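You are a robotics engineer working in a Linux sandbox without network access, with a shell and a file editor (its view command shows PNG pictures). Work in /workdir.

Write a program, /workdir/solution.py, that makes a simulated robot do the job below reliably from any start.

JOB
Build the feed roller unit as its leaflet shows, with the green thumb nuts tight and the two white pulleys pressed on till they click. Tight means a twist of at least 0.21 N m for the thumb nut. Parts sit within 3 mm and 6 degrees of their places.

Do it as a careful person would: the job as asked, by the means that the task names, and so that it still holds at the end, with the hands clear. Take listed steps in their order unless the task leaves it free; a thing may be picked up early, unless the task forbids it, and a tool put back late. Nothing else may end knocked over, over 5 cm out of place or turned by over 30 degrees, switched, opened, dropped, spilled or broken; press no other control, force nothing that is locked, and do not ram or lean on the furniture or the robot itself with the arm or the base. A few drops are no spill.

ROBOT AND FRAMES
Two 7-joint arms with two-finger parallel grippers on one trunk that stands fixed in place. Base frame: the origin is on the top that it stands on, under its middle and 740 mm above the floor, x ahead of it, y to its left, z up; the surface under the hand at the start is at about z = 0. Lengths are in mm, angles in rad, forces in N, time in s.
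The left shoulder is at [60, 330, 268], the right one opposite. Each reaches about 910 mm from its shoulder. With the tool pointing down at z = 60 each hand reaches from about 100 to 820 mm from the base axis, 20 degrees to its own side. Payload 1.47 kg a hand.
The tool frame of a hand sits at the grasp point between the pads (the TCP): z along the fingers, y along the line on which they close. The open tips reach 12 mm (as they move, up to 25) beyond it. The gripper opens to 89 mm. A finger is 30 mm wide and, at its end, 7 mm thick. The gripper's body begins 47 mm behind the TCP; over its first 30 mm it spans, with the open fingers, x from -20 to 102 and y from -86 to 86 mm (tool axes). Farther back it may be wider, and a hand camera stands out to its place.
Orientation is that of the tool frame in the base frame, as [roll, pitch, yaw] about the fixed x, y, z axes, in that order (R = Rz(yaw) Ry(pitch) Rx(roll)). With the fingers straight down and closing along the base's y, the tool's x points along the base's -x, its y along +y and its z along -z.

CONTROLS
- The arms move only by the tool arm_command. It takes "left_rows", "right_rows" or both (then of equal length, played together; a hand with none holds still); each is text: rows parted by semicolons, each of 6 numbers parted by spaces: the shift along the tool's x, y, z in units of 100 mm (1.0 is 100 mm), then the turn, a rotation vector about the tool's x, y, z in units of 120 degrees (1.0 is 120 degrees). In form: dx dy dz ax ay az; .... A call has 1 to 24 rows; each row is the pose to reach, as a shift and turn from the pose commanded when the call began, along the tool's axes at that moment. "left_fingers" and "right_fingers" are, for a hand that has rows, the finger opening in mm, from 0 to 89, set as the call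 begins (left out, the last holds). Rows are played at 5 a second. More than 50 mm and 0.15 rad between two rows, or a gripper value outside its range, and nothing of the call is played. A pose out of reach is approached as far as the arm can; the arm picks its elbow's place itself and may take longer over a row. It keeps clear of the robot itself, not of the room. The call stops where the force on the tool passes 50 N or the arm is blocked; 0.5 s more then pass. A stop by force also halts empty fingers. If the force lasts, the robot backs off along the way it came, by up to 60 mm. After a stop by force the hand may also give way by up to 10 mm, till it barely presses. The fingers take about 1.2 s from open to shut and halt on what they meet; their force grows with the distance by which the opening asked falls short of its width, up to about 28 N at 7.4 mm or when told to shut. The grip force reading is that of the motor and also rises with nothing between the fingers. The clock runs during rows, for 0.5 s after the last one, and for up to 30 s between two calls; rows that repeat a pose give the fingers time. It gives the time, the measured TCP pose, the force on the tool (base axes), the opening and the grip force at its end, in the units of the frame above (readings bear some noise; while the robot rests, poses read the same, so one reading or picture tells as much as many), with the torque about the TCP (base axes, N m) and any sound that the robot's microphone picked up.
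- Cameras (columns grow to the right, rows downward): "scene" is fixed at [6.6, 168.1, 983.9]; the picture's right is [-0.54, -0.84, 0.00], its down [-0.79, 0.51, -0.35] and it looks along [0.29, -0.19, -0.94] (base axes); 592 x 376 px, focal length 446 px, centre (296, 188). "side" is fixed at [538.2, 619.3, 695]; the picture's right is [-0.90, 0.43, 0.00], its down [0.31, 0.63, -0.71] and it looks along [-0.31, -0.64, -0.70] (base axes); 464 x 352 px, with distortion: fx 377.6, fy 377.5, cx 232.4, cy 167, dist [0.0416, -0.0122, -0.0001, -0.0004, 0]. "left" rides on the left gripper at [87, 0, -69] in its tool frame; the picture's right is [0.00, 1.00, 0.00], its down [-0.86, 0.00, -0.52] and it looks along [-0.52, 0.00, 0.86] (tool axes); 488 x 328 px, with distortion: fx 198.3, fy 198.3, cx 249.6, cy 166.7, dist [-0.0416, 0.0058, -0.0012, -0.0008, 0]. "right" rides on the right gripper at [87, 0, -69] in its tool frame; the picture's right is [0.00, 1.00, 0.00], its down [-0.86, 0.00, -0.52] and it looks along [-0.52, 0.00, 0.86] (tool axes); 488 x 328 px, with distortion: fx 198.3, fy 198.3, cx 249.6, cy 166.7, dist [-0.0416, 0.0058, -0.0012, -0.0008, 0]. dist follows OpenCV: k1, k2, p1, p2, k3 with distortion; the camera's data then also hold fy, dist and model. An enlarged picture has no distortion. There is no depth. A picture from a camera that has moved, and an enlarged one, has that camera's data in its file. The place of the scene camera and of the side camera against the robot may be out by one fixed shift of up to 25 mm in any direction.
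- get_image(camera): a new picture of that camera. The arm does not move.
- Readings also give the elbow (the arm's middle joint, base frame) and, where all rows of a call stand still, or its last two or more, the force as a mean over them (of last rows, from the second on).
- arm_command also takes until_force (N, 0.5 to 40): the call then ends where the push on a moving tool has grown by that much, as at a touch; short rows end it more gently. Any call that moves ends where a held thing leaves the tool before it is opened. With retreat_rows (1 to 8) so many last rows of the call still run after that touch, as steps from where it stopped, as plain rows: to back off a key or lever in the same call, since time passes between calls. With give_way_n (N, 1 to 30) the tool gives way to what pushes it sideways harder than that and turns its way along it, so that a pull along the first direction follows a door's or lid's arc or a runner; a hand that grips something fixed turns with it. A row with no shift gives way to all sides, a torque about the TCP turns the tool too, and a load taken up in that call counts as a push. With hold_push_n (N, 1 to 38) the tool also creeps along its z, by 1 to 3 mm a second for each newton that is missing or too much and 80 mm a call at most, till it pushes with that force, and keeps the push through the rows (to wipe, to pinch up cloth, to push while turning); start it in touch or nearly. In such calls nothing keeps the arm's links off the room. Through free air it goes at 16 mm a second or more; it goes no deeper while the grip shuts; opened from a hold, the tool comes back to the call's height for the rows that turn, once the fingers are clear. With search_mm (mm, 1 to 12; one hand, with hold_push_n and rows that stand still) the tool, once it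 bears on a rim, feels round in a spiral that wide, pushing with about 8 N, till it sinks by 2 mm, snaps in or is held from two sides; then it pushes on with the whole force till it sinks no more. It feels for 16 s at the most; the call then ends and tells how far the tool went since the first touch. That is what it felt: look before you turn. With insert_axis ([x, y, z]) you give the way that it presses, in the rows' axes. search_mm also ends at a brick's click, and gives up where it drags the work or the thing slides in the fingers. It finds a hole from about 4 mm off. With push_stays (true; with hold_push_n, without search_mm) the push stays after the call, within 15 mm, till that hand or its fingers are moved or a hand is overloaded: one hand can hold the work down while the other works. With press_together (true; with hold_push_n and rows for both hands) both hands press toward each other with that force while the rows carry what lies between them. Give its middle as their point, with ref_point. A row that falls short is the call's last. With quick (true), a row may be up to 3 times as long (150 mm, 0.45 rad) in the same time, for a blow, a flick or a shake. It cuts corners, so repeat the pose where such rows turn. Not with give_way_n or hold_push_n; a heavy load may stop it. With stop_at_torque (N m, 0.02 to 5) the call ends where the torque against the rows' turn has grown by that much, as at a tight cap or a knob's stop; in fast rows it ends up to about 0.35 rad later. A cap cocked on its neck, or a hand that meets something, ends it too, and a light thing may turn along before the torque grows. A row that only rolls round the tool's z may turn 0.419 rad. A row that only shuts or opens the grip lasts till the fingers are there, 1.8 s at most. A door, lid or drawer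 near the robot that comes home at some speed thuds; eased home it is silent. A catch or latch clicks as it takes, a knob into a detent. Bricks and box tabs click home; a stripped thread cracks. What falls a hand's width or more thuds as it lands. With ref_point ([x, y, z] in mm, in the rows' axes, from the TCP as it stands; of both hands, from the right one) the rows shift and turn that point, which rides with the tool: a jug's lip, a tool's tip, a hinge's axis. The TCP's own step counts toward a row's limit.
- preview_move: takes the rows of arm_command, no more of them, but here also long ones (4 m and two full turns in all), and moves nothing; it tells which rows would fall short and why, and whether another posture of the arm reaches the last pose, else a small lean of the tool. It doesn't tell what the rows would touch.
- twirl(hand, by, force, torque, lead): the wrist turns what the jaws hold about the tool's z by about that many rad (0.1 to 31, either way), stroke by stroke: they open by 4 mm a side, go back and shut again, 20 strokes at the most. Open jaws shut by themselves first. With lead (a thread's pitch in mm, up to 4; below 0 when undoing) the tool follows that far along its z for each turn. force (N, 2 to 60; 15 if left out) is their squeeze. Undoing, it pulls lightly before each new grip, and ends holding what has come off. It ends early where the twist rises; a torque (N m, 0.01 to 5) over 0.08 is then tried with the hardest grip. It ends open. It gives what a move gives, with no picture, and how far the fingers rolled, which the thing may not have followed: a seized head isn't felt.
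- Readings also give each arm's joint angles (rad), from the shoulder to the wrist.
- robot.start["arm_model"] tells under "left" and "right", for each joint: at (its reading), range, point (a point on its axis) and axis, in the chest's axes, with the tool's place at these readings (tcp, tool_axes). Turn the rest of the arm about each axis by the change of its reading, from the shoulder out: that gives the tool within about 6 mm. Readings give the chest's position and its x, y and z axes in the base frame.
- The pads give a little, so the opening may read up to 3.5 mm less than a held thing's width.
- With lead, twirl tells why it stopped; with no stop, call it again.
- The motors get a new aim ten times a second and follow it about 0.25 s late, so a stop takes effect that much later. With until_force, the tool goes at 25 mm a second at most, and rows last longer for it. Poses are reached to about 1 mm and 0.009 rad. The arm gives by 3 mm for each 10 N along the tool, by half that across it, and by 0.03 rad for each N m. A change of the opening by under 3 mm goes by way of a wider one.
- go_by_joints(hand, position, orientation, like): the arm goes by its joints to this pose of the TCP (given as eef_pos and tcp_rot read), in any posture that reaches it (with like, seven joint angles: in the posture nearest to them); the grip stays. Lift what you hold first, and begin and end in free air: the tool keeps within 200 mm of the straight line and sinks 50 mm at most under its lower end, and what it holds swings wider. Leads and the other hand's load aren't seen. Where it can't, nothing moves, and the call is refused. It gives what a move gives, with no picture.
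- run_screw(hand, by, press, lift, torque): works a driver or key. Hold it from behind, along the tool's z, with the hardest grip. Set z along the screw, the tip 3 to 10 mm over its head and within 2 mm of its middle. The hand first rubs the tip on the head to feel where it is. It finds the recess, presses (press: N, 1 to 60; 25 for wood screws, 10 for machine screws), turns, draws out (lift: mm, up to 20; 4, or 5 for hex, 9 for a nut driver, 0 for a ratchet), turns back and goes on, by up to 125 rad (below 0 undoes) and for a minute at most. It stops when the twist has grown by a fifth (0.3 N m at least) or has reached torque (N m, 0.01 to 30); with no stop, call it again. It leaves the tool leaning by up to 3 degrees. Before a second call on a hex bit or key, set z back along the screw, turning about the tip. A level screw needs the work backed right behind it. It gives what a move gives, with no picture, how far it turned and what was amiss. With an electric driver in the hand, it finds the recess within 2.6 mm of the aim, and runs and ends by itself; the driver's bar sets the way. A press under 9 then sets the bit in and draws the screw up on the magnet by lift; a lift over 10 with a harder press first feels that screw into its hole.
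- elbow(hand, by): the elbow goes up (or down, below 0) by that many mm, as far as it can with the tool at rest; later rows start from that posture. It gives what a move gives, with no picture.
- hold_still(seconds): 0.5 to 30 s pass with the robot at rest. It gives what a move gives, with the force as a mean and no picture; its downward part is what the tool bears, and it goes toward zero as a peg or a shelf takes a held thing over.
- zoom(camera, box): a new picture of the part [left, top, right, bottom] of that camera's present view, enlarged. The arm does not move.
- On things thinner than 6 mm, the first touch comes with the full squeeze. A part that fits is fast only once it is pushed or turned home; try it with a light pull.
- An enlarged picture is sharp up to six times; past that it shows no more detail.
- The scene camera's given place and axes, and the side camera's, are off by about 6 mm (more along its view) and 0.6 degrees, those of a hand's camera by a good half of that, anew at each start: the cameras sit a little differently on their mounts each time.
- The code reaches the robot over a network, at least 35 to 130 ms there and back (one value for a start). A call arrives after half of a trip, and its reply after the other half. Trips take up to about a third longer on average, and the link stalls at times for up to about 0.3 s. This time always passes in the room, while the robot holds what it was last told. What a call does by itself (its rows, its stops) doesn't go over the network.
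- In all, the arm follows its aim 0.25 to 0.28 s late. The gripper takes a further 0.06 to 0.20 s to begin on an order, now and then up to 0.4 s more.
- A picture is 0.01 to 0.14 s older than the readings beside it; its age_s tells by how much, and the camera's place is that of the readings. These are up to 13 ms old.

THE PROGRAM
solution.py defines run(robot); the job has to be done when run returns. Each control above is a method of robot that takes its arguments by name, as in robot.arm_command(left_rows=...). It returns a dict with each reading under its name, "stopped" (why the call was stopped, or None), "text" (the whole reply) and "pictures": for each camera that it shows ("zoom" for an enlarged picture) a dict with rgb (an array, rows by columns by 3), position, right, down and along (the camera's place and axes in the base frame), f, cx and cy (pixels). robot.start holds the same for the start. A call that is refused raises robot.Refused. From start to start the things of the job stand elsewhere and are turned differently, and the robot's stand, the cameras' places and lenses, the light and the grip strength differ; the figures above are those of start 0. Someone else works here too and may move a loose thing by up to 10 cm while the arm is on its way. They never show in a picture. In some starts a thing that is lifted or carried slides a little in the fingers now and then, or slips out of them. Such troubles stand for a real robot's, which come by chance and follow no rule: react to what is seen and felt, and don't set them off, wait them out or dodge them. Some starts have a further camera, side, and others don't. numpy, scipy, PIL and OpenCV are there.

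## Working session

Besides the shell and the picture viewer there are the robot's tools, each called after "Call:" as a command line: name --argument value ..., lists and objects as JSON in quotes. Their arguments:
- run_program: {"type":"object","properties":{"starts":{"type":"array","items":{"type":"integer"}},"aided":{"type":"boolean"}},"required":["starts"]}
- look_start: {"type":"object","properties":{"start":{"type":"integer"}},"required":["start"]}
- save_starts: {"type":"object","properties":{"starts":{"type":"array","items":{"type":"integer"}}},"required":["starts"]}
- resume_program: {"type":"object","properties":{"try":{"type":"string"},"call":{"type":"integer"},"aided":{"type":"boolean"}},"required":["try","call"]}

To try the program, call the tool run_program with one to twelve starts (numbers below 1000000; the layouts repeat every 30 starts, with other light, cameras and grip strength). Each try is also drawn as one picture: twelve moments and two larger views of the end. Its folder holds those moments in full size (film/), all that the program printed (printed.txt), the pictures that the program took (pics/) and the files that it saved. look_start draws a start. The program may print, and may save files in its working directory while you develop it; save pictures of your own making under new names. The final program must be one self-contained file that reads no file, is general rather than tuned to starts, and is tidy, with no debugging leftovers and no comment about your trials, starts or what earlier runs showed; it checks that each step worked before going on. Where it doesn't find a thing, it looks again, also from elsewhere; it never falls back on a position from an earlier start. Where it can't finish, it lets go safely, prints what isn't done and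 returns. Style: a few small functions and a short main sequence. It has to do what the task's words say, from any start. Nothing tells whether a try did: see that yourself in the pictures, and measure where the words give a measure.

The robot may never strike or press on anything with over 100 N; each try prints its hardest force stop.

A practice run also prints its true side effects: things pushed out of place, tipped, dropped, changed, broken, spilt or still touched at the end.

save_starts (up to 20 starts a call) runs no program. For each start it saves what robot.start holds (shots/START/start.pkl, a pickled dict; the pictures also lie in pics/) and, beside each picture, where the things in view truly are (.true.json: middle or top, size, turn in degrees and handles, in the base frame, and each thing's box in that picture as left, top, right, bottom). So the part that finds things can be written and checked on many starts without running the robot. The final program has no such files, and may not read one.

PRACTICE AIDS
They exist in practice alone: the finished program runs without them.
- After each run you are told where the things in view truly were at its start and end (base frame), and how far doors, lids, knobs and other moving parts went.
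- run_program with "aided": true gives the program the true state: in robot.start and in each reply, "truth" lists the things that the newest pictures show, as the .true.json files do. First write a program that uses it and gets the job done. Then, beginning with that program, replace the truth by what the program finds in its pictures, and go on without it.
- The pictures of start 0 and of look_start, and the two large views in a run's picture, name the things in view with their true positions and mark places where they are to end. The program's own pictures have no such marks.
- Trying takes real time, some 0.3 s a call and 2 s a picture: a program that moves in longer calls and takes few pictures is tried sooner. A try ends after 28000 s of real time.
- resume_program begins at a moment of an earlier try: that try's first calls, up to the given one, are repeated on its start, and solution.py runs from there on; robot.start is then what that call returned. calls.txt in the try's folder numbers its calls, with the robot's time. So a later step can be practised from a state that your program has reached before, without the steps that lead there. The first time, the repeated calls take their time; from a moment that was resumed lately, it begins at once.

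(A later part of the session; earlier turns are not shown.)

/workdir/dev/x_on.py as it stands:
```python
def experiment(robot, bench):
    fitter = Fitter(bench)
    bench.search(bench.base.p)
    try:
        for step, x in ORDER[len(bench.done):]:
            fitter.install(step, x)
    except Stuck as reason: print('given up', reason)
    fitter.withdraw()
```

```bash
cd /workdir && cat src/45_grasp* src/50_bench*
```

```text
# ----------------------------------------------------------- planning grips

SHOULDERS = np.array([(60.0, 330.0, 262.0), (60.0, -330.0, 262.0)])
ROBOT_BLOCKS = [Block((0, 0), (0, 0), 46, radius=52), Block((15, 0), (40, 35), 102),
                Block((0, 0), (0, 0), 2000, radius=30),
                *(Block(shoulder, (0, 0), 14, radius=65) for shoulder in SHOULDERS),
                *(Block(shoulder, (0, 0), 260, radius=62) for shoulder in SHOULDERS)]
SHOULDER_RADIUS, SPARE = 115, 8

Grip = namedtuple("Grip", "cost arm tool held pitch")


def placed(points, poses):
    return np.array([pose.carry(points) for pose in poses])


def crowding(clouds, blocks):
    """For each cloud of points, a cost for its nearness to things; infinite if they may touch."""
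    clouds = clouds.astype(np.float32)
    middle, lowest = clouds.mean((0, 1)), clouds[..., 2].min(0)
    reach = apart(clouds, middle).max(0) + 20
    gaps = [2 * clouds[..., 2].min(1)]
    gaps += [np.linalg.norm(clouds - shoulder, axis=-1).min(1) - SHOULDER_RADIUS for shoulder in SHOULDERS
             if apart(shoulder, middle) < reach.max() + SHOULDER_RADIUS]
    for block in blocks:
        near = (reach > block.offsets(middle)[0]) & (lowest < block.top + 300 * block.slope + 10)
        if near.any():
            gaps.append(block.gap(clouds[:, near]).min(1))
    gaps = np.array(gaps)
    return np.where(gaps < 1.5, np.inf, 10 / gaps.clip(1.5, 20) - 0.5).sum(0)


@lru_cache(maxsize=None)
def holds(shape, pitch):
    """The part's orientation in the shut fingers, pitched by so many degrees, its possible places and their costs."""
    R, tip, (low, high) = spin(Y * pitch * DEG) @ FLIP, tip_reach(shape.width), shape.waist
    flat = isinstance(shape, Plate)
    anchors = grid(spread(36, 9) if flat else spread(24, 2) if pitch else [0], [0], tip - np.arange(-12, 24))
    places = anchors - R @ Z * (high - min((high - low) / 2, 12))
    contact = places[:, None] + np.outer(np.arange(low + 0.25, high, 0.5), R @ Z)
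    along, down = contact[..., 0] - flat * anchors[:, :1], contact[..., 2]
    inside = (np.minimum(15 - np.abs(along), tip - down) / 4).clip(0, 1) * (down > tip - 40) + 1e-9
    enough = 20 if shape.long else min(10, 0.6 * (high - low))
    off_middle = np.abs(np.average(contact[..., 0], 1, inside))
    under_foot = ((places[:, None] - grid([-15, 15], [0], [tip])) @ R)[..., 2].max(1) - shape.length / 2
    drop = (under_foot + 2).clip(0) * (abs(pitch) < 75)
    costs = 8 / np.minimum(inside.sum(1) / 2, enough) + (tip - anchors[:, 2]) / 50 + off_middle / 20 + (drop / 3) ** 2
    possible = (inside.sum(1) > 6) & (places[:, 2] + (shape.corners @ R[2]).min() > -42)
    return R, places[possible], costs[possible]


def grips(part, arms, blocks, pitches):
    """Ways for the arms to take hold of the part where it rests, the best first."""
    shape, hand, options = part.shape, gripper(part.shape.width + SPARE), []
    tips = grid([-15, -5, 5, 15], np.outer([-1, 1], (shape.width + SPARE) / 2 + np.array([0, 7])).ravel(),
                [tip_reach(shape.width)])
    for end, roll, pitch in product([np.eye(3), FLIP][:1 + shape.reversible], shape.rolls, pitches):
        held, places, costs = holds(shape, pitch)
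        R = part.pose.R @ end @ spin(Z * roll) @ held.T
        if R[2, 2] > -0.4 or abs(R[2, 1]) > 0.55:
            continue
        costs = costs + crowding(part.pose.p + (tips - places[:, None]) @ R.T, blocks)
        place = places[costs.argmin()]
        tool = Pose(part.pose.p - R @ place, R)
        cost = costs.min() + 3 * R[2, 1] ** 2 + 2 * (1 + R[2, 2]) + crowding(placed(hand, [tool]), blocks)[0] / 2
        options += [Grip(cost + arm.strain(tool), arm, tool, Pose(place, held), pitch) for arm in arms]
    return sorted((grip for grip in options if grip.cost < np.inf), key=lambda grip: grip.cost)


def release(shape, tool, blocks, most_drop):
    """The best pose, at the tool pose or straight over it, in which to open the fingers, with its cost."""
    drops, hand = np.r_[0:4, 4:most_drop + 1:3], tool.carry(gripper(shape.width + SPARE))
    costs = crowding(hand + Z * drops[:, None, None], blocks) / 2 + drops / 4
    way_down = crowding(hand + Z * np.array([60, 120, 180])[:, None, None], []).max()
    return costs.min() + way_down + 2 * (1 + tool.R[2, 2]), tool.moved(Z * drops[costs.argmin()])


def deliveries(shape, held, seat, blocks, most_drop):
    """Tool poses from which the held part can be let go at its seat or a little over it, each with a cost."""
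    tools = [Pose(seat.p, spin(Z * roll) @ seat.R) @ held.inverse() for roll in shape.rolls]
    return [release(shape, tool, blocks, most_drop) for tool in tools if tool.R[2, 2] < -0.3]


def easiest(arm, options):
    """Of tool poses with costs, unlike ones that the arm can take, with what they cost it, the best first."""
    kept = []
    for cost, tool in sorted(((cost + arm.strain(tool), tool) for cost, tool in options), key=lambda option: option[0]):
        if cost < np.inf and all(np.linalg.norm(turn_between(other.R, tool.R)) + apart(other.p, tool.p) / 60 > 0.6
                                 for _, other in kept):
            kept.append((cost, tool))
    return kept

# ------------------------------------------------------------------- bench

SURVEY = [(400, 850), (130, 760), (400, 600), (60, 520), (400, 350), (190, 330), (400, 110), (110, 130)]
PARKING = [(110.0, 810.0, 400.0), (130.0, 680.0, 400.0), (350.0, 600.0, 420.0)]
KIT_REACH = 385
TALL_THINGS = Block((300, 0), (300, 1000), 200)


def without(fits, fit):
    return [other for other in fits if other is not fit]


def size_of(shape):
    """How much of the scene a close picture of the part should take in."""
    return 130 if shape is TOP else max(60, shape.length)


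def seat_on(base, step, x):
    """Where a part belongs on a base plate with that pose."""
    return Pose(base.carry(np.array([x, 0, BASE.length / 2 + step.middle])), base.R)


class Bench:
    """The arms, what is known to stand around them, and safe ways of moving and looking."""

    def __init__(self, robot):
        self.arms, self.active = [Arm(robot, "left"), Arm(robot, "right")], None
        self.base, self.tiles, self.fixtures = None, [], [TALL_THINGS]
        self.loose, self.done, self.hints, self.refuted = [], [], [], []

    def fitted(self):
        return [Fit(step.shape, seat_on(self.base, step, x), 1.0) for step, x in self.done]

    def blocks(self, but=None):
        blocks = [fit.shape.block(fit.pose) for fit in without(self.loose + self.fitted() + self.hints, but)]
        if self.base is not None:
            blocks += [Block(self.base.carry(X * x), (0, 0), STUD_TOP, radius=4) for x in ON_STUDS]
            blocks.append(BASE.block(self.base))
        return self.fixtures + blocks + ROBOT_BLOCKS

    def safe_height(self, arm, target):
        """The height of the TCP at which the hand and its load clear everything on the way."""
        ends = [more_upright(pose, 0.4).p - arm.shoulder for pose in (arm.aim, target)]
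        way = [arm.shoulder * LEVEL + radius * heading(azimuth) for radius, azimuth in
               np.linspace(*[(np.hypot(*end[:2]), bearing(end)) for end in ends], 12)]
        way += [arm.aim.p * LEVEL, target.p * LEVEL]
        points = np.vstack([arm.hull(60) @ more_upright(pose, lean).R.T for pose in (arm.aim, target) for lean in (0, 2)])
        points = np.vstack([points @ spin(Z * k * np.pi / 5) for k in range(10)]) + np.array(way)[:, None]
        height = 100 - points[..., 2].min()
        for beside, over in (block.offsets(points) for block in self.blocks()[:-len(ROBOT_BLOCKS)]):
            height = max(height, 50 - over[beside < 45].min(initial=np.inf))
        return height

    def perches(self, arm, pose, height):
        """Poses at that height with a straight, free way to the pose: first the one right over it."""
        top, options = pose.moved(Z * max(height - pose.p[2], 0)), []
        yield top
        for reach, k in product((60, 130) if height > pose.p[2] + 10 else (), range(8)):
            perch = top.moved(reach * heading(k * np.pi / 4))
            way = [pose.moved((perch.p - pose.p) * share) for share in (1, 0.8, 0.6, 0.4, 0.2)]
            room = min(apart(perch.p, place) for place in (*SHOULDERS, 0 * X))
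            options.append((crowding(placed(arm.hull(15), way), self.blocks()).mean() + reach / 100 + 400 / room, perch))
        yield from (perch for _, perch in easiest(arm, options)[:5])

    def rise(self, arm, height):
        return arm.aim.p[2] > height - 5 or any(map(arm.move, self.perches(arm, arm.aim, height)))

    def travel(self, arm, target):
        """Rises, swings over and comes down to the target; tells whether the arm got there."""
        if self.active not in (None, arm):
            self.park(self.active)
        self.active = arm
        height = self.safe_height(arm, target)
        return (self.rise(arm, height) and any(map(arm.swing, self.perches(arm, target, height)))
                and (height <= target.p[2] or arm.move(target, 20)))

    def park(self, arm):
        """Takes the arm out to its own side."""
        self.rise(arm, 330)
        places = (np.array([x, y * arm.sign, z]) for x, y, z in PARKING)
        if not any(arm.swing(Pose(place, pointing_down(1.4 * arm.sign))) for place in places):
            raise Trouble(f"the {arm.side} arm cannot get out of the way")
        self.active = None

    def ready_arms(self):
        return [arm for arm in self.arms if arm.base is not None]

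    def handiest(self, place):
        """The arm that looks best at that place."""
        def cost(arm):
            away = apart(place, arm.shoulder)
            return max(300 - away, 0, 3 * (away - 520)) + away / 10 - 60 * (arm is self.active)

        return min(self.ready_arms(), key=cost)

    def clear_sights(self, arm, eye, point):
        options = arm.sights(eye, point)
        if not options:
            return []
        near = crowding(placed(arm.hull(20), [pose for _, pose in options]), self.blocks())
        return [option for option, cost in zip(options, near) if cost < 0.5]

    def observe(self, arm, point, offset, size):
        """A picture of the point from about that offset, or from the nearest place that the arm can take."""
        for k in range(6):
            eye = point + offset + Z * 15 * k
            out = (eye - arm.shoulder) * LEVEL
            eye += unit(out) * np.clip(450 - np.linalg.norm(out), -45 * k, 45 * k)
            for _, pose in sorted(self.clear_sights(arm, eye, point), key=lambda option: option[0])[:2]:
                if self.travel(arm, pose):
                    return [arm.look(point, size)]
        return []

    def overlook(self, arm, place, offset=0.0):
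        """A survey picture of the bench round that place."""
        out = (place - arm.shoulder) * LEVEL
        away = np.linalg.norm(out)
        return self.observe(arm, place, offset + Z * 500 + unit(out) * (np.clip(away, 330, 560) - away), 380)

    def calibrate(self, arm):
        """Views the base plate in as many different ways as the arm allows, and fits the camera to them."""
        middle = self.base.p
        eyes = [middle + Z * 280 + 140 * heading(k * np.pi / 4) for k in range(8)] + [middle + Z * 290]
        poses = [pose for eye in eyes for _, pose in self.clear_sights(arm, eye, middle) if arm.strain(pose) < 1.5]
        if len(poses) < 20:
            return
        traits = np.array([np.r_[pose.R[:, 0], 2 * pose.axis, 3 * unit((pose @ arm.mount).inverse().carry(middle))]
                           for pose in poses])
        novelty, chosen = np.linalg.norm(traits - traits.mean(0), axis=1), []
        for _ in range(9):
            chosen.append(poses[novelty.argmax()])
            likeness = np.linalg.norm(traits - traits[novelty.argmax()], axis=1)
            novelty = np.minimum(novelty + 9 * (len(chosen) == 1), likeness)
        chosen.sort(key=lambda pose: arm.posture(pose)[6])
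        views = [arm.look(middle, 190) for pose in chosen if self.travel(arm, pose)]
        if len(views) > 5:
            error, fit = calibrate(views, self.base)
            if fit.score > 0.45:
                arm.error, arm.base, self.base = error, fit.pose, fit.pose

    def survey_spots(self):
        return [(arm, np.array([x, y * arm.sign, 0.0])) for arm in self.arms for x, y in SURVEY]

    def survey(self, offset):
        """Maps the bench, calibrates the cameras and takes stock of the parts."""
        tiles = {}
        for arm in self.arms:
            tiles[arm] = sum((self.overlook(arm, spot, offset) for owner, spot in self.survey_spots() if owner is arm), [])
            arm.grey = bench_colour(tiles[arm])
            for view in tiles[arm]:
                view.grey = arm.grey
        views = self.tiles = sum(tiles.values(), [])
        self.base = best(plates(views, BASE)).pose
        if self.base is None:
            raise Trouble("the base plate is not to be seen")
        boards = leaflets(views)
        self.fixtures = boards + [Block(self.base.p + 60 * X, (130, 330), 142)]
        for arm in self.arms[::-1]:
            self.calibrate(arm)
            for view in tiles[arm]:
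                view.correct(arm.error)
        if not self.ready_arms():
            raise Trouble("the base plate cannot be measured")
        pads = [pad.pose for pad in plates(views, PAD, self.base.p)[:2]]
        racks = [rack.pose for rack in plates(views, RACK, self.base.p) if rack.score > 0.55]
        self.fixtures = [*boards, *map(PAD.block, pads), *map(RACK.block, racks),
                         *(Block(rack.p, (31, 31), 55, bearing(rack.R[:, 0])) for rack in racks)]
        self.follow(self.corner_hints(pads))
        hints = distinct([hint for view in views for hint in self.hints_in(view)])
        self.follow([hint for hint in hints if abs(hint.pose.p[1] - self.base.p[1]) < KIT_REACH] + self.plate_hints(views))

    def take_stock(self):
        """Surveys the bench, from other places too if need be."""
        for offset in (0 * X, 110 * Y, -110 * X):
            try:
                for arm in self.arms:
                    self.park(arm)
                self.survey(offset)
                return self.search(None)
            except Trouble as trouble:
                print(trouble)
        raise Stuck("the bench could not be surveyed")

    def track(self, arm, views):
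        """Follows the base plate, should these views show that it has shifted; gives how far."""
        for reach, turns in ((20, spread(0.2, 0.02)), (110, spread(0.8, 0.02))):
            poses = [Pose(arm.base.p, spin(Z * turn) @ arm.base.R) for turn in turns]
            rough = scan(views, BASE, poses, grid(spread(reach, 0.8), spread(reach, 0.8), [0.0]))[0].pose
            fit = refine(views, BASE, rough, (2, 2, 0, 0, 0, 0.02))
            shift = apart(fit.pose.carry(BASE.corners), arm.base.carry(BASE.corners)).max()
            if fit.score > 0.35:
                change = fit.pose @ arm.base.inverse()
                for each in self.ready_arms() if shift > 1.0 else ():
                    self.base = each.base = change @ each.base
                return shift
        return 0.0

    def inspect(self, arm, step, x):
        """Measures the base plate anew and looks for the part on or over its seat."""
        shape, wide, close = step.shape, [], []
        for along in (0, 70, -50):
            seat = seat_on(arm.base, step, x)
            for side in (1, -1):
                offset = seat.R @ (along * np.sign(x or side), side * 110, 290 - seat.p[2] / 2)
                for view in self.observe(arm, seat.p, offset, size_of(shape) + 25):
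                    close.append(view)
                    wide.append(arm.look(arm.base.p, 200))
            if len(close) > 1 and self.track(arm, wide) > 12:
                wide, close = [], []
            if len(close) > 1:
                shifts = grid(spread(1.6, 0.8), spread(1.6, 0.8), np.arange(-4, step.mouth - step.middle + shape.length, 0.7))
                rough = scan(close, shape, [seat_on(arm.base, step, x)], shifts)[0].pose
                fit = refine(close, shape, rough, (1, 1, 2, 0.01, 0.01, 0.005))
                if fit.score > 0.42:
                    return fit
        return None

    # ------------------------------------------------------- keeping stock

    def corner_hints(self, pads):
        """The long parts stand in corners of the pads, the shafts on the side of the base plate."""
        hints = []
        for pad, x, y in product(pads, (-90, 90), (-56, 56)):
            corner = pad.carry(np.array([x, y, PAD.length / 2]))
            shape = SHAFT if abs(corner[1] - self.base.p[1]) < abs(pad.p[1] - self.base.p[1]) else PILLAR
            hints.append(Fit(shape, Pose(corner + Z * shape.length / 2, np.eye(3)), corner[0] / 1000))
        return hints

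    def missing(self):
        return KIT - Counter(fit.shape for fit in self.loose + self.fitted())

    def hints_in(self, view):
        """What a survey picture shows of the missing turned parts."""
        shapes = [shape for shape in self.missing() if shape is not TOP]
        solids = [block for block in self.blocks() if block.radius or block.slope or block.top > 30]
        hints = sightings(view, shapes, solids) + rods(view, [shape for shape in shapes if shape.long], solids)
        return [hint for hint in hints if hint.score > 0.15]

    def plate_hints(self, views):
        return plates(views, TOP, self.base.p) if views and TOP in self.missing() else []

    def known(self, fit):
        """Whether that place has been accounted for."""
        others = self.loose + self.fitted() + [other for other in self.refuted if other.shape is fit.shape]
        return any(apart(fit.pose.p, other.pose.p) < 9 for other in others if (other.shape is TOP) == (fit.shape is TOP))

    def follow(self, hints):
        """Looks closely at the likeliest hints till nothing is missing or none is left."""
        hints = sorted(hints, key=lambda hint: -hint.score)
        while True:
            hints = [hint for hint in hints if not self.known(hint)]
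            self.hints = [hint for shape, count in self.missing().items()
                          for hint in [hint for hint in hints if hint.shape is shape][:count]]
            if not self.hints:
                return
            here = self.active.aim.p if self.active else self.base.p
            hint = min(self.hints, key=lambda hint: (self.handiest(hint.pose.p) is not self.active, apart(hint.pose.p, here)))
            part = self.examine(hint)
            if part and not self.known(part):
                self.loose.append(part)
                if part.shape is SHAFT and tilt_of(part.pose.axis) < 0.1:
                    self.fixtures.append(Block(part.pose.p, (0, 0), 25, radius=12))
            else:
                self.refuted.append(hint)
            hints = without(hints, hint)

    def examine(self, hint):
        """The missing part that close views show at a hint, if any."""
        place, views = hint.pose.p, []
        arm = self.handiest(place)
        out = unit((place - arm.shoulder) * LEVEL)
        shapes = [shape for shape in self.missing() if shape is not TOP and shape.long == hint.shape.long]
        size = 170 if hint.shape is TOP else max(80, hint.shape.length * (0.9 + 0.3 * np.hypot(*hint.pose.axis[:2])))
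        for way, enough in ((np.cross(Z, out), 0.62), (out, 0.5)):
            for side in (1, -1):
                views += self.observe(arm, place, Z * (265 - place[2] / 2) + 75 * side * way, size)
            if len(views) < 2:
                continue
            if hint.shape is TOP:
                part = best(identify_plate(views, TOP, hint.pose))
            else:
                part = best(fit for shape in shapes for toppled in {False, way is out}
                            for fit in identify(views, shape, hint.pose, toppled))
            if part.score > enough:
                return part
        return None

    def search(self, last_seen):
        """Looks for missing parts: where one was last seen, at what has changed since the survey, then from other sides."""
        self.refuted = []
        self.follow([last_seen] if last_seen else [])
        place = (last_seen.pose if last_seen else self.base).p
        spots = sorted(self.survey_spots(), key=lambda spot: apart(spot[1], place))
        for offset, spared in ((0, 0), (110, KIT_REACH), (-110, KIT_REACH)):
            faint, views, self.refuted = [], [], []
            for arm, spot in spots:
                if self.missing() and apart(spot, self.base.p) < 700:
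                    for view in self.overlook(arm, spot, offset * Y):
                        views.append(view)
                        self.follow(self.plate_hints(views))
                        view.forget(self.tiles, Block(self.base.p * Y, (700, spared), 0))
                        faint = distinct(faint + self.hints_in(view))
                        self.follow([hint for hint in faint if hint.score > 0.3])
            self.follow(faint[:12])
```

```bash
cd /workdir && cat src/60_work* src/70_main*; cat dev/harness.py; cat xb.sh rb.sh
```

```text
# ---------------------------------------------------------------- handling

PROBES = np.vstack([circle(radius, 0, count)[:, :3] for radius, count in ((0, 2), (1.2, 5), (0, 1), (2.4, 9))])


class Fitter:
    """Takes parts from the bench and fits them to the unit."""

    def __init__(self, bench):
        self.bench, self.failed, self.origin = bench, [], None

    def grips(self, part, pitches):
        """The ways to take the part, with those like any that failed before marked down."""
        def marked(grip):
            turns = [np.linalg.norm(turn_between(tool.R, grip.tool.R)) for arm, tool in self.failed
                     if arm is grip.arm and apart(tool.p, grip.tool.p) < 40]
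            doubt = sum(1 + 4 * np.exp(-(turn / 0.5) ** 2) for turn in turns)
            return grip._replace(cost=grip.cost + doubt + 0.5 * (grip.arm is not self.bench.active))

        options = grips(part, self.bench.ready_arms(), self.bench.blocks(part), pitches)
        return sorted(map(marked, options), key=lambda grip: grip.cost)

    def direct_grip(self, part, step, x, pitches):
        """The best grip with which the part can go straight to its seat, if there is one."""
        shape, options, found = part.shape, [], {}
        rise = part.pose.axis[2]
        if (abs(rise) if shape.reversible else rise) < 0.995 and not (shape.long or shape is TOP):
            return None
        for grip in self.grips(part, pitches):
            key = (grip.arm, *grip.held.p, grip.pitch)
            if key not in found and len(found) < 12:
                ways = deliveries(shape, grip.held, seat_on(grip.arm.base, step, x), self.bench.blocks(part), 60)
                found[key] = easiest(grip.arm, ways)
                options += [grip._replace(cost=grip.cost + cost) for cost, _ in found[key][:1]]
        return min(options, key=lambda grip: grip.cost, default=None)

    def free_spots(self, part):
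        """Level, roomy places on the bench within easy reach, the best first."""
        spots = self.bench.base.p * Y + grid(np.arange(140.0, 480, 20), np.arange(-320.0, 321, 20), [0.0])
        level, room = np.zeros(len(spots)), np.full(len(spots), 70.0)
        for block in self.bench.blocks(part):
            beside = block.offsets(spots)[0]
            if block.top < PAD.length + 1:
                inner = block._replace(half=np.subtract(block.half, 30)).offsets(spots)[0] <= 0
                level, beside = np.where(inner, block.top, level), np.where(inner, 70, 2 * beside)
            room = np.minimum(room, beside - min(block.top + 100 * block.slope, 150) / 4)
        reach = np.min([np.abs(apart(spots, arm.shoulder) - 400) for arm in self.bench.ready_arms()], axis=0)
        cost = (70 - room) / 10 + reach / 150 + apart(spots, self.bench.base.p) / 400
        fits = [Fit(part.shape, Pose(spot + Z * z, np.eye(3)), -c) for spot, z, c, r in zip(spots, level, cost, room) if r > 25]
        return [fit.pose.p for fit in distinct(fits, 70)]

    def neighbours(self, part, within):
        """The other small loose parts that come so near to the part, the nearest first."""
        gaps = [(part.shape.block(part.pose).offsets(other.pose.p)[0] - other.shape.width / 2, other)
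                for other in without(self.bench.loose, part) if other.shape not in (TOP, SHAFT)]
        return [other for gap, other in sorted(gaps, key=lambda pair: pair[0]) if gap < within]

    def make_way(self, parts):
        """Moves one of the parts, or else one that is in their way, to where it is easy to take."""
        movable = [part for part in parts if part.shape is not TOP]
        if not any(map(self.restage, movable + [other for part in parts for other in self.neighbours(part, 40)])):
            self.bench.loose = [part for part in self.bench.loose if part.shape is not parts[0].shape]
            raise Trouble(f"there is no way to take the {parts[0].shape.name}")

    def restage(self, part):
        """Stands the part on a free spot, or turns it part of the way up; tells whether there was a way."""
        shape, spots, options = part.shape, self.free_spots(part), []
        stages = [(0, range(0, 61, 10)), (90, range(75, 151, 15)), (180, (150, 165, 180))]
        for tilt, pitches in stages[1:2] if shape is SHAFT else stages:
            found = set()
            for grip in self.grips(part, {sign * pitch for pitch in pitches for sign in (-1, 1)}):
                key = (grip.arm, *grip.held.p, grip.pitch)
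                if key in found or len(found) > 8:
                    continue
                found.add(key)
                R = spin(-Y * tilt * DEG * np.sign(grip.pitch))
                near = [spot for spot in spots if 260 < apart(spot, grip.arm.shoulder) < 620]
                for rank, spot in enumerate(near[:2]):
                    seat = Pose(spot + Z * shape.depth(R), R)
                    ways = easiest(grip.arm, deliveries(shape, grip.held, seat, self.bench.blocks(part), 13))
                    options += [(grip.cost + cost + rank / 2, grip, seat) for cost, _ in ways[:1]]
            if options:
                break
        else:
            return False
        _, grip, seat = min(options, key=lambda option: option[0])
        self.take(part, grip)
        _, lowest = release(shape, self.bring(grip.arm, seat, 35, 13), self.bench.blocks(), 13)
        grip.arm.move(lowest.moved(-2 * Z), 3, until_force=3)
        self.let_go(grip.arm)
        self.bench.search(Fit(shape, seat, 1.0))
        return True

    def clasp(self, part, grip):
        """Looks at the part once more from just above, and shuts the fingers on it."""
        arm, shape, tool = grip.arm, part.shape, grip.tool
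        up = unit(Z - tool.R[2, 1] * tool.R[:, 1])
        self.failed.append((arm, tool))
        arm.signs = ""
        if not self.bench.travel(arm, tool.moved(up * (85 if shape is SHAFT else 50))):
            raise Trouble(f"the {arm.side} arm cannot get over the {shape.name}")
        arm.grip(shape.width + SPARE)
        view = arm.look(part.pose.p, size_of(shape))
        seen = scan([view], shape, [part.pose], grid(spread(4, 0.5), spread(4, 0.5), [0.0]))[0].pose
        seen = refine([view], shape, seen, (2, 2, 0, 0, 0, 0))
        self.bench.loose, self.origin = without(self.bench.loose, part), part
        if seen.score < 0.35:
            raise Trouble(f"the {shape.name} is not where it was")
        tool = tool.moved(seen.pose.p - part.pose.p)
        if arm.move(tool.moved(up * 20), 12, until_force=6):
            arm.move(tool, 5, until_force=6)
        if np.linalg.norm(arm.pose.p - tool.p) > 3.5:
            raise Trouble(f"the fingers cannot get down to the {shape.name}")
        held = Pose(arm.pose.inverse().carry(tool.carry(grip.held.p)) * (1, 0, 1), grip.held.R)
        arm.grip(0)
        if not shape.width - 4.5 < arm.width < shape.width + 2.5:
            raise Trouble(f"the {shape.name} is not in the fingers")
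        arm.load = Load(shape, held)
        self.failed.pop()

    def take(self, part, grip):
        self.clasp(part, grip)
        grip.arm.shift(Z * 25, 8)

    def in_hand(self, arm):
        """Measures where the load now sits in the fingers: it may have shifted across them or slid along them."""
        shape, pose, axes = arm.load.shape, arm.pose @ arm.load.held, arm.pose.R
        view = arm.look(pose.p, size_of(shape) + 10)
        fit = refine([view], shape, pose, (2, 0.5, 0, 0.003, 0.02, 0.003), axes)
        if fit.score < 0.5 or np.linalg.norm(fit.pose.p - pose.p) > 2.5:
            pivot = Pose(arm.pose.carry(Z * 20), axes)
            turned = [pivot @ Pose(0 * X, spin(Y * turn)) @ pivot.inverse() @ pose for turn in spread(0.5, 0.04)]
            slid = best(refine([view], shape, rough.pose, (*give, 0.003, 0.04, 0.003), axes)
                        for way, give in ((0, (2, 0.5, 0)), (2, (0.1, 0.5, 2)))
                        for rough in scan([view], shape, turned, np.outer(spread(10, 0.5), axes[:, way]))[:4])
            fit = slid if slid.score > fit.score + 0.08 else fit
        if fit.score > 0.4:
            arm.load = Load(shape, arm.pose.inverse() @ fit.pose)

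    def bring(self, arm, seat, over, most_drop):
        """Carries the load to so far over the seat; gives the tool pose that seats it."""
        shape, held = arm.load
        for _, tool in easiest(arm, deliveries(shape, held, seat, self.bench.blocks(), most_drop))[:5]:
            if self.bench.travel(arm, tool.moved(Z * (seat.p[2] + over - (tool @ held).p[2]))):
                self.in_hand(arm)
                return Pose(seat.p, (tool @ held).R) @ arm.load.held.inverse()
        raise Trouble(f"the {arm.side} arm cannot bring the {shape.name} to its place")

    def enter(self, arm, tool, mouth):
        """Lowers the load into a mouth that lies so far over the tool pose, probing all round; tells whether it is in."""
        level, depth = tool.p[2] + mouth, 3.2 if arm.load.shape is NUT else 5.5
        for offset in PROBES:
            touch = Pose(tool.p * LEVEL + offset + Z * level, tool.R)
            if not arm.move(touch.moved(Z * 8), 20, until_force=8):
                break
            arm.move(touch.moved(-Z * (depth + 3.5)), 3, until_force=5, give_way_n=1.5)
            if arm.pose.p[2] < level - depth:
                return True
            level = arm.pose.p[2]
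        return False

    def slide(self, arm, height):
        """Guides the load down its shaft or hole till the tool is at that height or it goes no farther."""
        for _ in range(4):
            before = arm.pose.p[2]
            if before < height + 2.5:
                return
            arm.shift(Z * (height - 1 - arm.aim.p[2]), 4, until_force=7, give_way_n=1.5)

    def tighten(self, arm, lowest):
        """Runs the nut down till the twist rises; the tool keeps level with it."""
        arm.load = None
        for _ in range(6):
            if arm.twirl(by=31, force=15, torque=0.28, lead=1.25)["stopped"] or arm.pose.p[2] < lowest - 3:
                return
            if arm.pose.p[2] > lowest + 4:
                arm.shift(Z * (lowest + 3 - arm.aim.p[2]))

    def let_go(self, arm):
        arm.load = None
        if arm.width < 60:
            arm.grip(arm.width + SPARE + 1)
        arm.shift(Z * 30, 10)

    def drive_home(self, arm, step, x):
        """Screws, presses or slides the engaged load to its seat and lets go."""
        seated = arm.pose.moved(Z * (seat_on(arm.base, step, x).p - (arm.pose @ arm.load.held).p))
        if step.shape is NUT:
            self.tighten(arm, seated.p[2])
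        elif step.shape is PULLEY:
            arm.shift(Z * (seated.p[2] - 12 - arm.aim.p[2]), 2, until_force=30)
        else:
            self.slide(arm, release(step.shape, seated, self.bench.blocks(), 60)[1].p[2])
        self.let_go(arm)

    def choose(self, step, x):
        """The part and the grip for a step; None if something had to be moved first."""
        shape, options = step.shape, []
        for _ in range(2):
            parts = [part for part in self.bench.loose if part.shape is shape]
            if parts:
                break
            self.bench.search(None)
        parts = [part for part in self.bench.loose if part.shape is shape]
        if not parts:
            raise Stuck(f"no {shape.name} is to be found")
        for pitches in ([0], range(-60, 61, 15))[:1 + (shape.long or shape is TOP)]:
            options = options or [(grip.cost - part.pose.p[2] / 10, part, grip) for part in parts
                                  for grip in [self.direct_grip(part, step, x, pitches)] if grip]
        if not options or shape is TOP and self.neighbours(parts[0], 2):
            return self.make_way(sorted(parts, key=lambda part: -part.pose.axis[2]))
        return min(options, key=lambda option: option[0])[1:]

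    def engage(self, arm, step, x):
        """Brings the load to its place and starts it there."""
        foot = step.middle - step.shape.length / 2
        for _ in range(4):
            tool = self.bring(arm, seat_on(arm.base, step, x), UNIT_TOP + 20 - foot, 60)
            if self.enter(arm, tool, step.mouth - foot):
                return
            self.bench.inspect(arm, step, x)
        raise Trouble(f"the {step.shape.name} does not go in")

    def redo(self, part, step, x):
        """Takes hold of a part that is on the unit but not home, by the nearer arm, and drives it on."""
        options = self.grips(part, [0])
        if options:
            grip = min(options, key=lambda grip: apart(grip.arm.shoulder, part.pose.p) / 50 + grip.cost)
            try:
                self.clasp(part, grip)
                self.drive_home(grip.arm, step, x)
            except Trouble as trouble:
                print(trouble)
                self.let_go(grip.arm)

    def secure(self, step, x):
        """Sees that the part is on the unit, and works on it till it is home and fast."""
        for _ in range(5):
            arm = self.bench.active
            part = self.bench.inspect(arm, step, x)
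            if not part:
                raise Trouble(f"the {step.shape.name} is not on the unit")
            if FAST.get(step.shape, "") in arm.signs and part.pose.p[2] < seat_on(arm.base, step, x).p[2] + 2.5:
                return
            self.redo(part, step, x)
        raise Stuck(f"the {step.shape.name} does not go home")

    def fit(self, step, x):
        """One try at taking a part to its seat; tells whether it is home."""
        choice = self.choose(step, x)
        if not choice:
            return False
        self.take(*choice)
        arm = choice[1].arm
        try:
            self.engage(arm, step, x)
            self.drive_home(arm, step, x)
        except Slip as slip:
            print(slip)
            self.let_go(arm)
        self.secure(step, x)
        return True

    def put_back(self, arm):
        """Sets the load down where it came from."""
        seat, socket = self.origin.pose, arm.load.shape is SHAFT and self.origin.pose.axis[2] > 0.99
        tool = Pose(seat.p, seat.R) @ arm.load.held.inverse()
        if self.bench.travel(arm, tool.moved(Z * 45)):
            if socket:
                self.enter(arm, tool, 15)
            arm.move(tool.moved(-Z * 2), 3, until_force=4)
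            self.let_go(arm)

    def free_hand(self):
        arm = self.bench.active
        if arm and arm.load:
            self.put_back(arm)
        elif arm and arm.pose.p[2] < 200:
            self.let_go(arm)

    def install(self, step, x):
        """Tries till the part is home; after any trouble it frees the hand and looks for what has gone astray."""
        astray = False
        for _ in range(10):
            try:
                if astray:
                    self.free_hand()
                    self.bench.search(self.origin)
                if self.fit(step, x):
                    return self.bench.done.append((step, x))
                astray = False
            except Trouble as trouble:
                print(trouble)
                astray = True
        raise Stuck(f"the {step.shape.name} could not be fitted")

    def withdraw(self):
        """Lets go of any load on the bench and takes the hands clear."""
        with suppress(Trouble):
            self.free_hand()
        with suppress(Trouble):
            self.bench.park(self.bench.active or self.bench.arms[0])


def run(robot):
    bench = Bench(robot)
    fitter = Fitter(bench)
    try:
        bench.take_stock()
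        for step, x in ORDER:
            fitter.install(step, x)
    except Stuck as reason:
        print(f"Given up: {reason}. Not fitted:", ", ".join(step.shape.name for step, _ in ORDER[len(bench.done):]))
    fitter.withdraw()

# ======================= development harness (not part of the final program)
import pickle as _pk, time as _tm, traceback as _tb
np.set_printoptions(precision=2, suppress=True, linewidth=220)
_log = None; CAP = 4500
def log(*a):
    print(*a, file=_log, flush=True)
class _Proxy:
    def __init__(s, robot):
        s._r = robot; s.start = robot.start; s.Refused = robot.Refused; s.n = 0; s.t0 = _tm.time(); s.clock = robot.start['clock']
    def __getattr__(s, name):
        f = getattr(s._r, name)
        def call(**k):
            s.n += 1
            if _tm.time() - s.t0 > CAP: raise RuntimeError('time cap')
            a = {q: (v if not q.endswith('_rows') else '%d:%s' % (v.count(';') + 1, np.array(v.split(';')[-1].split(), float) * [100, 100, 100, 120, 120, 120])) for q, v in k.items() if q != 'like'}
            a = {q: (np.array(v) if isinstance(v, list) else round(v, 2) if isinstance(v, float) else v) for q, v in a.items()}
            head = '  #%d %s %s' % (s.n, name, ' '.join('%s=%s' % kv for kv in a.items()))
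            try: r = f(**k)
            except s._r.Refused as e:
                log(head, 'REFUSED', str(e)[:200]); raise
            side = k.get('hand') or ('left' if 'left_rows' in k else 'right')
            if side + '_eef_pos' in r and name != 'preview_move':
                s.clock = r.get('clock', s.clock)
                extra = {q: v for q, v in r.items() if q not in s.start and q not in ('truth','stops so far') and 'joints allow' not in q and 'mean force' not in q}
                log(head, '->', 't%.0f' % s.clock, 'p', r[side + '_eef_pos'], 'F', r[side + '_force'], 'T', r[side + '_wrist_torque'], 'w', r[side + '_grip_width'], r[side + '_finger_force'], (r['stopped'] or '').replace('the force on the tool','F').replace(' (left hand)','').replace(' (right hand)','')[:110], extra or '')
            elif name == 'preview_move': log(head, '->', r['text'][:200].replace('\n', ' '))
            else: log(head)
            return r
        return call
def draw(view, items, name=None):
    im = np.ascontiguousarray(cv2.resize(view.rgb, None, fx=2, fy=2, interpolation=cv2.INTER_CUBIC))
    for shape, pose in items:
        for u, v in view.project(view.trace(shape, pose)[0]):
            if abs(u) < 1e4 and abs(v) < 1e4: cv2.circle(im, (int(round((2 * u + .5) * 8)), int(round((2 * v + .5) * 8))), 10, (255, 0, 255), -1, cv2.LINE_AA, 3)
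    if name: cv2.imwrite(name + '.jpg', im[..., ::-1])
    return im
def _fmt(x):
    if isinstance(x, Fit): return 'None' if x.shape is None else '%s %s t%.0f/%.0f s%.2f' % (x.shape.name.split()[-1], x.pose.p.round(1), tilt_of(x.pose.axis) / DEG, bearing(x.pose.axis) / DEG, x.score)
    if isinstance(x, Grip): return 'grip %.1f %s pitch %d tool %s tilt %.0f yaw %.0f held %s' % (x.cost, x.arm.side, x.pitch, x.tool.p.round(1), tilt_of(-x.tool.axis) / DEG, bearing(x.tool.R[:, 0]) / DEG, x.held.p.round(1))
    if isinstance(x, Pose): return '%s ax%s' % (x.p.round(1), (x.axis / DEG).round(1))
    if isinstance(x, Step): return x.shape.name
    if isinstance(x, (Round, Plate)): return x.name
    if isinstance(x, Arm): return x.side
    if isinstance(x, (float, np.floating)): return '%.2f' % x
    if isinstance(x, list): return '[%s]' % ' | '.join(_fmt(y) for y in x[:30] if not isinstance(y, View))
    return str(x)[:60]
def _wrap(cls, name, pre=False):
    f = getattr(cls, name)
    def g(self, *a, **k):
        if pre: log('>>', name, *map(_fmt, a))
        t = _tm.process_time()
        try: r = f(self, *a, **k)
        except Trouble as e:
            log('!!', name, e); raise
        log('==', name, *([] if pre else map(_fmt, a)), '->', _fmt(r), 'cpu%.0f' % (_tm.process_time() - t), '#%d' % ROBOT.n); return r
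    setattr(cls, name, g)
_refine = refine; _LAST = []
def refine(views, shape, pose, *a, **k):
    f = _refine(views, shape, pose, *a, **k); _LAST.append((views, f)); del _LAST[:-400]; return f
def _snap(cls, name, pick):
    f = getattr(cls, name)
    def g(self, *a, **k):
        del _LAST[:]
        try: return f(self, *a, **k)
        finally:
            if _LAST:
                views, fit = pick(_LAST); log('   fits', name, _fmt(fit) if name != 'in_hand' else _fmt([_LAST[0][1], fit]))
                cv2.imwrite('%04d_%s.jpg' % (ROBOT.n, name), cv2.resize(np.hstack([draw(v, [(fit.shape, fit.pose)])[:, 160:816] for v in views]), None, fx=.6, fy=.6, interpolation=cv2.INTER_AREA)[..., ::-1])
    setattr(cls, name, g)
def _state(b):
    return dict(fixtures=[tuple(x) for x in b.fixtures], base=tuple(b.base), active=b.active and b.active.side, ndone=len(b.done), loose=[(f.shape.name, tuple(f.pose), f.score) for f in b.loose],
                arms=[(a.error, a.grey, a.base and tuple(a.base), tuple(a.mount), {k: a.lens[k] for k in ('f', 'cx', 'cy', 'dist')}) for a in b.arms], aims=[tuple(a.aim) for a in b.arms])
def restore(robot, st):
    robot.start = dict(robot.start); robot.start['pictures'] = {k: dict(a[4], position=[0, 0, 0], right=X, down=Y, along=Z) for k, a in zip(('left', 'right'), st['arms'])}
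    b = Bench(robot); shapes = {s.name: s for s in KIT}
    for k, (arm, a) in enumerate(zip(b.arms, st['arms'])):
        arm.error, arm.grey, arm.base, arm.mount = a[0], a[1], a[2] and Pose(*a[2]), Pose(*a[3])
        if 'aims' in st and np.linalg.norm(st['aims'][k][0] - arm.pose.p) < 7: arm.aim = Pose(*st['aims'][k])
    b.fixtures = [Block(*x) for x in st['fixtures']]; b.base = Pose(*st['base']); b.active = {a.side: a for a in b.arms}.get(st['active'])
    b.loose = [Fit(shapes[n], Pose(*p), s) for n, p, s in st['loose']]; b.done = ORDER[:st['ndone'] if 'ndone' in st else len(st['fitted'])]
    if 'fitted' in st: b.fixtures = [x for x in b.fixtures if x.top != STUD_TOP and tuple(x.half)[:2] != (90, 40)]
    return b
BENCH = []
def _hooks():
    bi = Bench.__init__
    Bench.__init__ = lambda self, r: (bi(self, r), BENCH.append(self))[0]
    for n in ('clasp', 'in_hand'): _snap(Fitter, n, lambda L: max(L, key=lambda x: x[1].score))
    _snap(Bench, 'inspect', lambda L: L[-1])
    _snap(Bench, 'examine', lambda L: max([x for x in L if x[0] is L[-1][0]], key=lambda x: x[1].score))
    for n in ('examine', 'hints_in'): _wrap(Bench, n)
    for n in ('search', 'calibrate'): _wrap(Bench, n, True)
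    for n in ('direct_grip', 'enter'): _wrap(Fitter, n)
    for n in ('clasp', 'restage', 'fit', 'put_back', 'redo'): _wrap(Fitter, n, True)
    f = Fitter.fit
    def g(self, *a):
        _pk.dump(_state(self.bench), open('state%04d.pkl' % ROBOT.n, 'wb')); return f(self, *a)
    Fitter.fit = g
    tr = Bench.track
    def tk(self, arm, views):
        n = len(_LAST); r = tr(self, arm, views); log('   base', _fmt(_LAST[-1][1]), 'shift %.1f' % r); return r
    Bench.track = tk
    ins = Bench.inspect
    def ik(self, arm, step, x):
        r = ins(self, arm, step, x)
        if r: log('HEIGHT', step.shape.name, r.pose.p - seat_on(arm.base, step, x).p)
        return r
    Bench.inspect = ik
    h = Fitter.in_hand
    def k(self, arm):
        old = arm.load.held; h(self, arm); new = arm.load.held
        log('   held', old.p, '->', new.p - old.p, turn_between(old.R, new.R) / DEG)
    Fitter.in_hand = k
_print = print; _SAID = Counter()
def print(*a, **k):
    if 'file' in k: return _print(*a, **k)
    t = ' '.join(map(str, a)); _SAID[t] += 1
    if _log: _print('SAID', t, file=_log)
    if _SAID[t] == 1: _print(t[:110])
_run = run
def run(robot):
    global _log, ROBOT
    _log = open('log.txt', 'w'); ROBOT = _Proxy(robot); t = _tm.time(); _hooks()
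    try:
        if '_STATE' in globals():
            import base64; ROBOT.n = _CALL; experiment(ROBOT, restore(ROBOT, _pk.loads(base64.b64decode(_STATE))))
        else: _run(ROBOT)
    except Exception:
        log(_tb.format_exc()); print(_tb.format_exc().strip().split('\n')[-1][:200])
    print('done', len(BENCH[-1].done) if BENCH else 0, 'calls', ROBOT.n, 'clock', ROBOT.clock, 'real %.0f' % (_tm.time() - t), 'cpu %.0f' % _tm.process_time())
#!/bin/bash
# experiment build: xb.sh dev/x1.py
cd /workdir; { for f in src/[1-8]* "$@" dev/harness.py; do cat $f; echo; done; } > solution.py; python3 -m py_compile solution.py
#!/bin/bash
# resume build: rb.sh runs/017_start2 CALL [experiment.py]   (default experiment: carry on with the job)
cd /workdir; python3 - "$1" "$2" <<'P'
import sys, base64
d, n = sys.argv[1], int(sys.argv[2])
open('dev/_state.py', 'w').write('_STATE = %r\n_CALL = %d\n' % (base64.b64encode(open('%s/state%04d.pkl' % (d, n), 'rb').read()).decode(), n))
P
./xb.sh dev/_state.py ${3:-dev/x_on.py}
```

```bash
cd /workdir && cat dev/st.py dev/x_on.py dev/load.py dev/sum.sh dev/t_ly.py dev/ed.py; ls runs; nproc; free -g
```

```text
from load import *
class R0:
    def __init__(s): s.start=pickle.load(open('/workdir/shots/0/start.pkl','rb'))
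def state(f):
    if not f.endswith('.pkl'): f=sorted(glob.glob('/workdir/runs/'+f+'/state*.pkl'))[-1]
    return restore(R0(),pickle.load(open(f,'rb')))
def plan(b,name='a',extra=()):
    y0=b.base.p[1]; S=1.2
    xs,ys=np.meshgrid(np.arange(520,-60,-1/S),np.arange(y0+400,y0-400,-1/S),indexing='ij')
    P=np.dstack([xs,ys,0*xs]); H=np.zeros(xs.shape)
    for k in b.blocks():
        be,ov=k.offsets(P); H=np.where(be<=0,np.maximum(H,-ov),H)
    im=cv2.applyColorMap((np.sqrt(H.clip(0,160)/160)*255).astype(np.uint8),cv2.COLORMAP_VIRIDIS)
    for f in b.loose: cv2.putText(im,f.shape.name.split()[-1][:3],(int((y0+400-f.pose.p[1])*S)+10,int((520-f.pose.p[0])*S)),0,.4,(255,255,255))
    cv2.imwrite(f'/workdir/v/{name}.png',im); return im
def experiment(robot, bench):
    fitter = Fitter(bench)
    bench.search(bench.base.p)
    try:
        for step, x in ORDER[len(bench.done):]:
            fitter.install(step, x)
    except Stuck as reason: print('given up', reason)
    fitter.withdraw()
import glob,pickle,time,json,re,sys
exec(''.join(open(f).read() for f in sorted(glob.glob('/workdir/src/[1-8]*.py'))))
run=None; exec(open('/workdir/dev/harness.py').read()); print=_print; log=print
def pics(run):
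    out={}
    N=re.findall(r'#(\d+) zoom camera=(\w+)',open(f'/workdir/runs/{run}/log.txt').read())
    F=sorted(glob.glob(f'/workdir/runs/{run}/pics/*_zoom.json'),key=lambda f:int(f.split('/')[-1].split('_')[0]))
    if len(F)!=len(N): print('pics',len(F),'zooms',len(N))
    for f,(n,side) in zip(F[::-1],N[::-1]):
        d={k:np.array(v) if isinstance(v,list) else v for k,v in json.load(open(f)).items()}
        d['rgb']=cv2.imread(f[:-4]+'png')[...,::-1].copy(); d['side']=side; out[int(n)]=d
    return out
def sheet(ims,cols,name='a',s=.5):
    ims=[cv2.resize(i,None,fx=s,fy=s,interpolation=cv2.INTER_AREA) for i in ims]; h=max(i.shape[0] for i in ims); w=max(i.shape[1] for i in ims)
    ims=[np.pad(i,((0,h-i.shape[0]),(0,w-i.shape[1]),(0,0))) for i in ims]; ims+=[ims[0]*0]*(-len(ims)%cols)
    cv2.imwrite(f'/workdir/v/{name}.png',np.vstack([np.hstack(ims[k:k+cols]) for k in range(0,len(ims),cols)])[...,::-1])
fmt=_fmt
#!/bin/bash
# dev/sum.sh run_dir [all]: compact account of a try
pat='^(>> (restage|put_back|redo)|== enter.*False|SAID|Traceback|[A-Za-z_.<>]*(Error|Stuck|Trouble))'
[ -n "$2" ] && pat='^(>> (clasp|restage|put_back|redo)|== (enter|examine)|SAID|   (held|base|fits inspect)|HEIGHT|Traceback|[A-Za-z_.<>]*(Error|Stuck|Trouble))'
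awk '/^  #/{n=$1} /^>> fit/{f=1} f||/SAID/{print $0, n}' $1/log.txt | grep -E "$pat" | sed 's/ ax\[[^]]*\]//g; s/  */ /g; s/ cpu[0-9]* #[0-9]*//; s/\[ /[/g; s/ \]/]/g' | cut -c1-170
from st import *
run=sys.argv[1]; b=state(run); P=pics(run); lo,hi=int(sys.argv[2]),int(sys.argv[3])
A={a.side:a for a in b.arms}
def V(n,d=500): a=A[P[n]['side']]; return View(P[n],d,a.error,a.grey)
tiles=[V(n) for n in sorted(P)[:16]]; ims=[]
print(b.missing()); b.loose=[p for p in b.loose if p.shape.name.split()[-1]!=sys.argv[4]]
for n in sorted(P):
    if lo<n<hi and P[n]['position'][2]>450:
        v=V(n); t=time.time(); v.forget(tiles,Block(b.base.p*Y,(700,0),0)); t1=time.time()
        H=distinct(b.hints_in(v)); print(n,v.eye.round(),fmt(H[:4]),'%.1f %.1f'%(t1-t,time.time()-t1))
        im=v.rgb.copy(); im[np.linalg.norm(v.field,axis=2)>.6]=(255,0,0); ims.append(im)
sheet(ims[:6],3,'a',.85)
import re,glob
def sub(f,a,b):
    f=glob.glob('/workdir/src/'+f+'*')[0]; s=open(f).read(); assert s.count(a)>=1,(f,a); open(f,'w').write(s.replace(a,b))
def cut(f,a,b,new):
    f=glob.glob('/workdir/src/'+f+'*')[0]; s=open(f).read(); i=s.index(a); j=s.index(b,i) if b else len(s); open(f,'w').write(s[:i]+new+s[j:])
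003_start0
004_start0
005_start0
006_start0
007_start3
008_start13
008_start21
008_start23
008_start24
008_start27
008_start7
008_start8
008_start9
009_start0
010_start0
011_start0
012_start0
013_start0
014_start0
015_start13
015_start15
015_start21
015_start24
015_start3
015_start7
015_start8
015_start9
016_start0
016_start10
016_start2
017_start0
017_start2
018_start0
018_start2
018_start22
018_start24
018_start3
018_start9
019_start13
020_start0
020_start1
020_start11
020_start13
020_start21
020_start25
020_start3
020_start5
020_start8
020_start9
2
               total        used        free      shared  buff/cache   available
Mem:               3           0           3           0           0           3
Swap:              0           0           0
```

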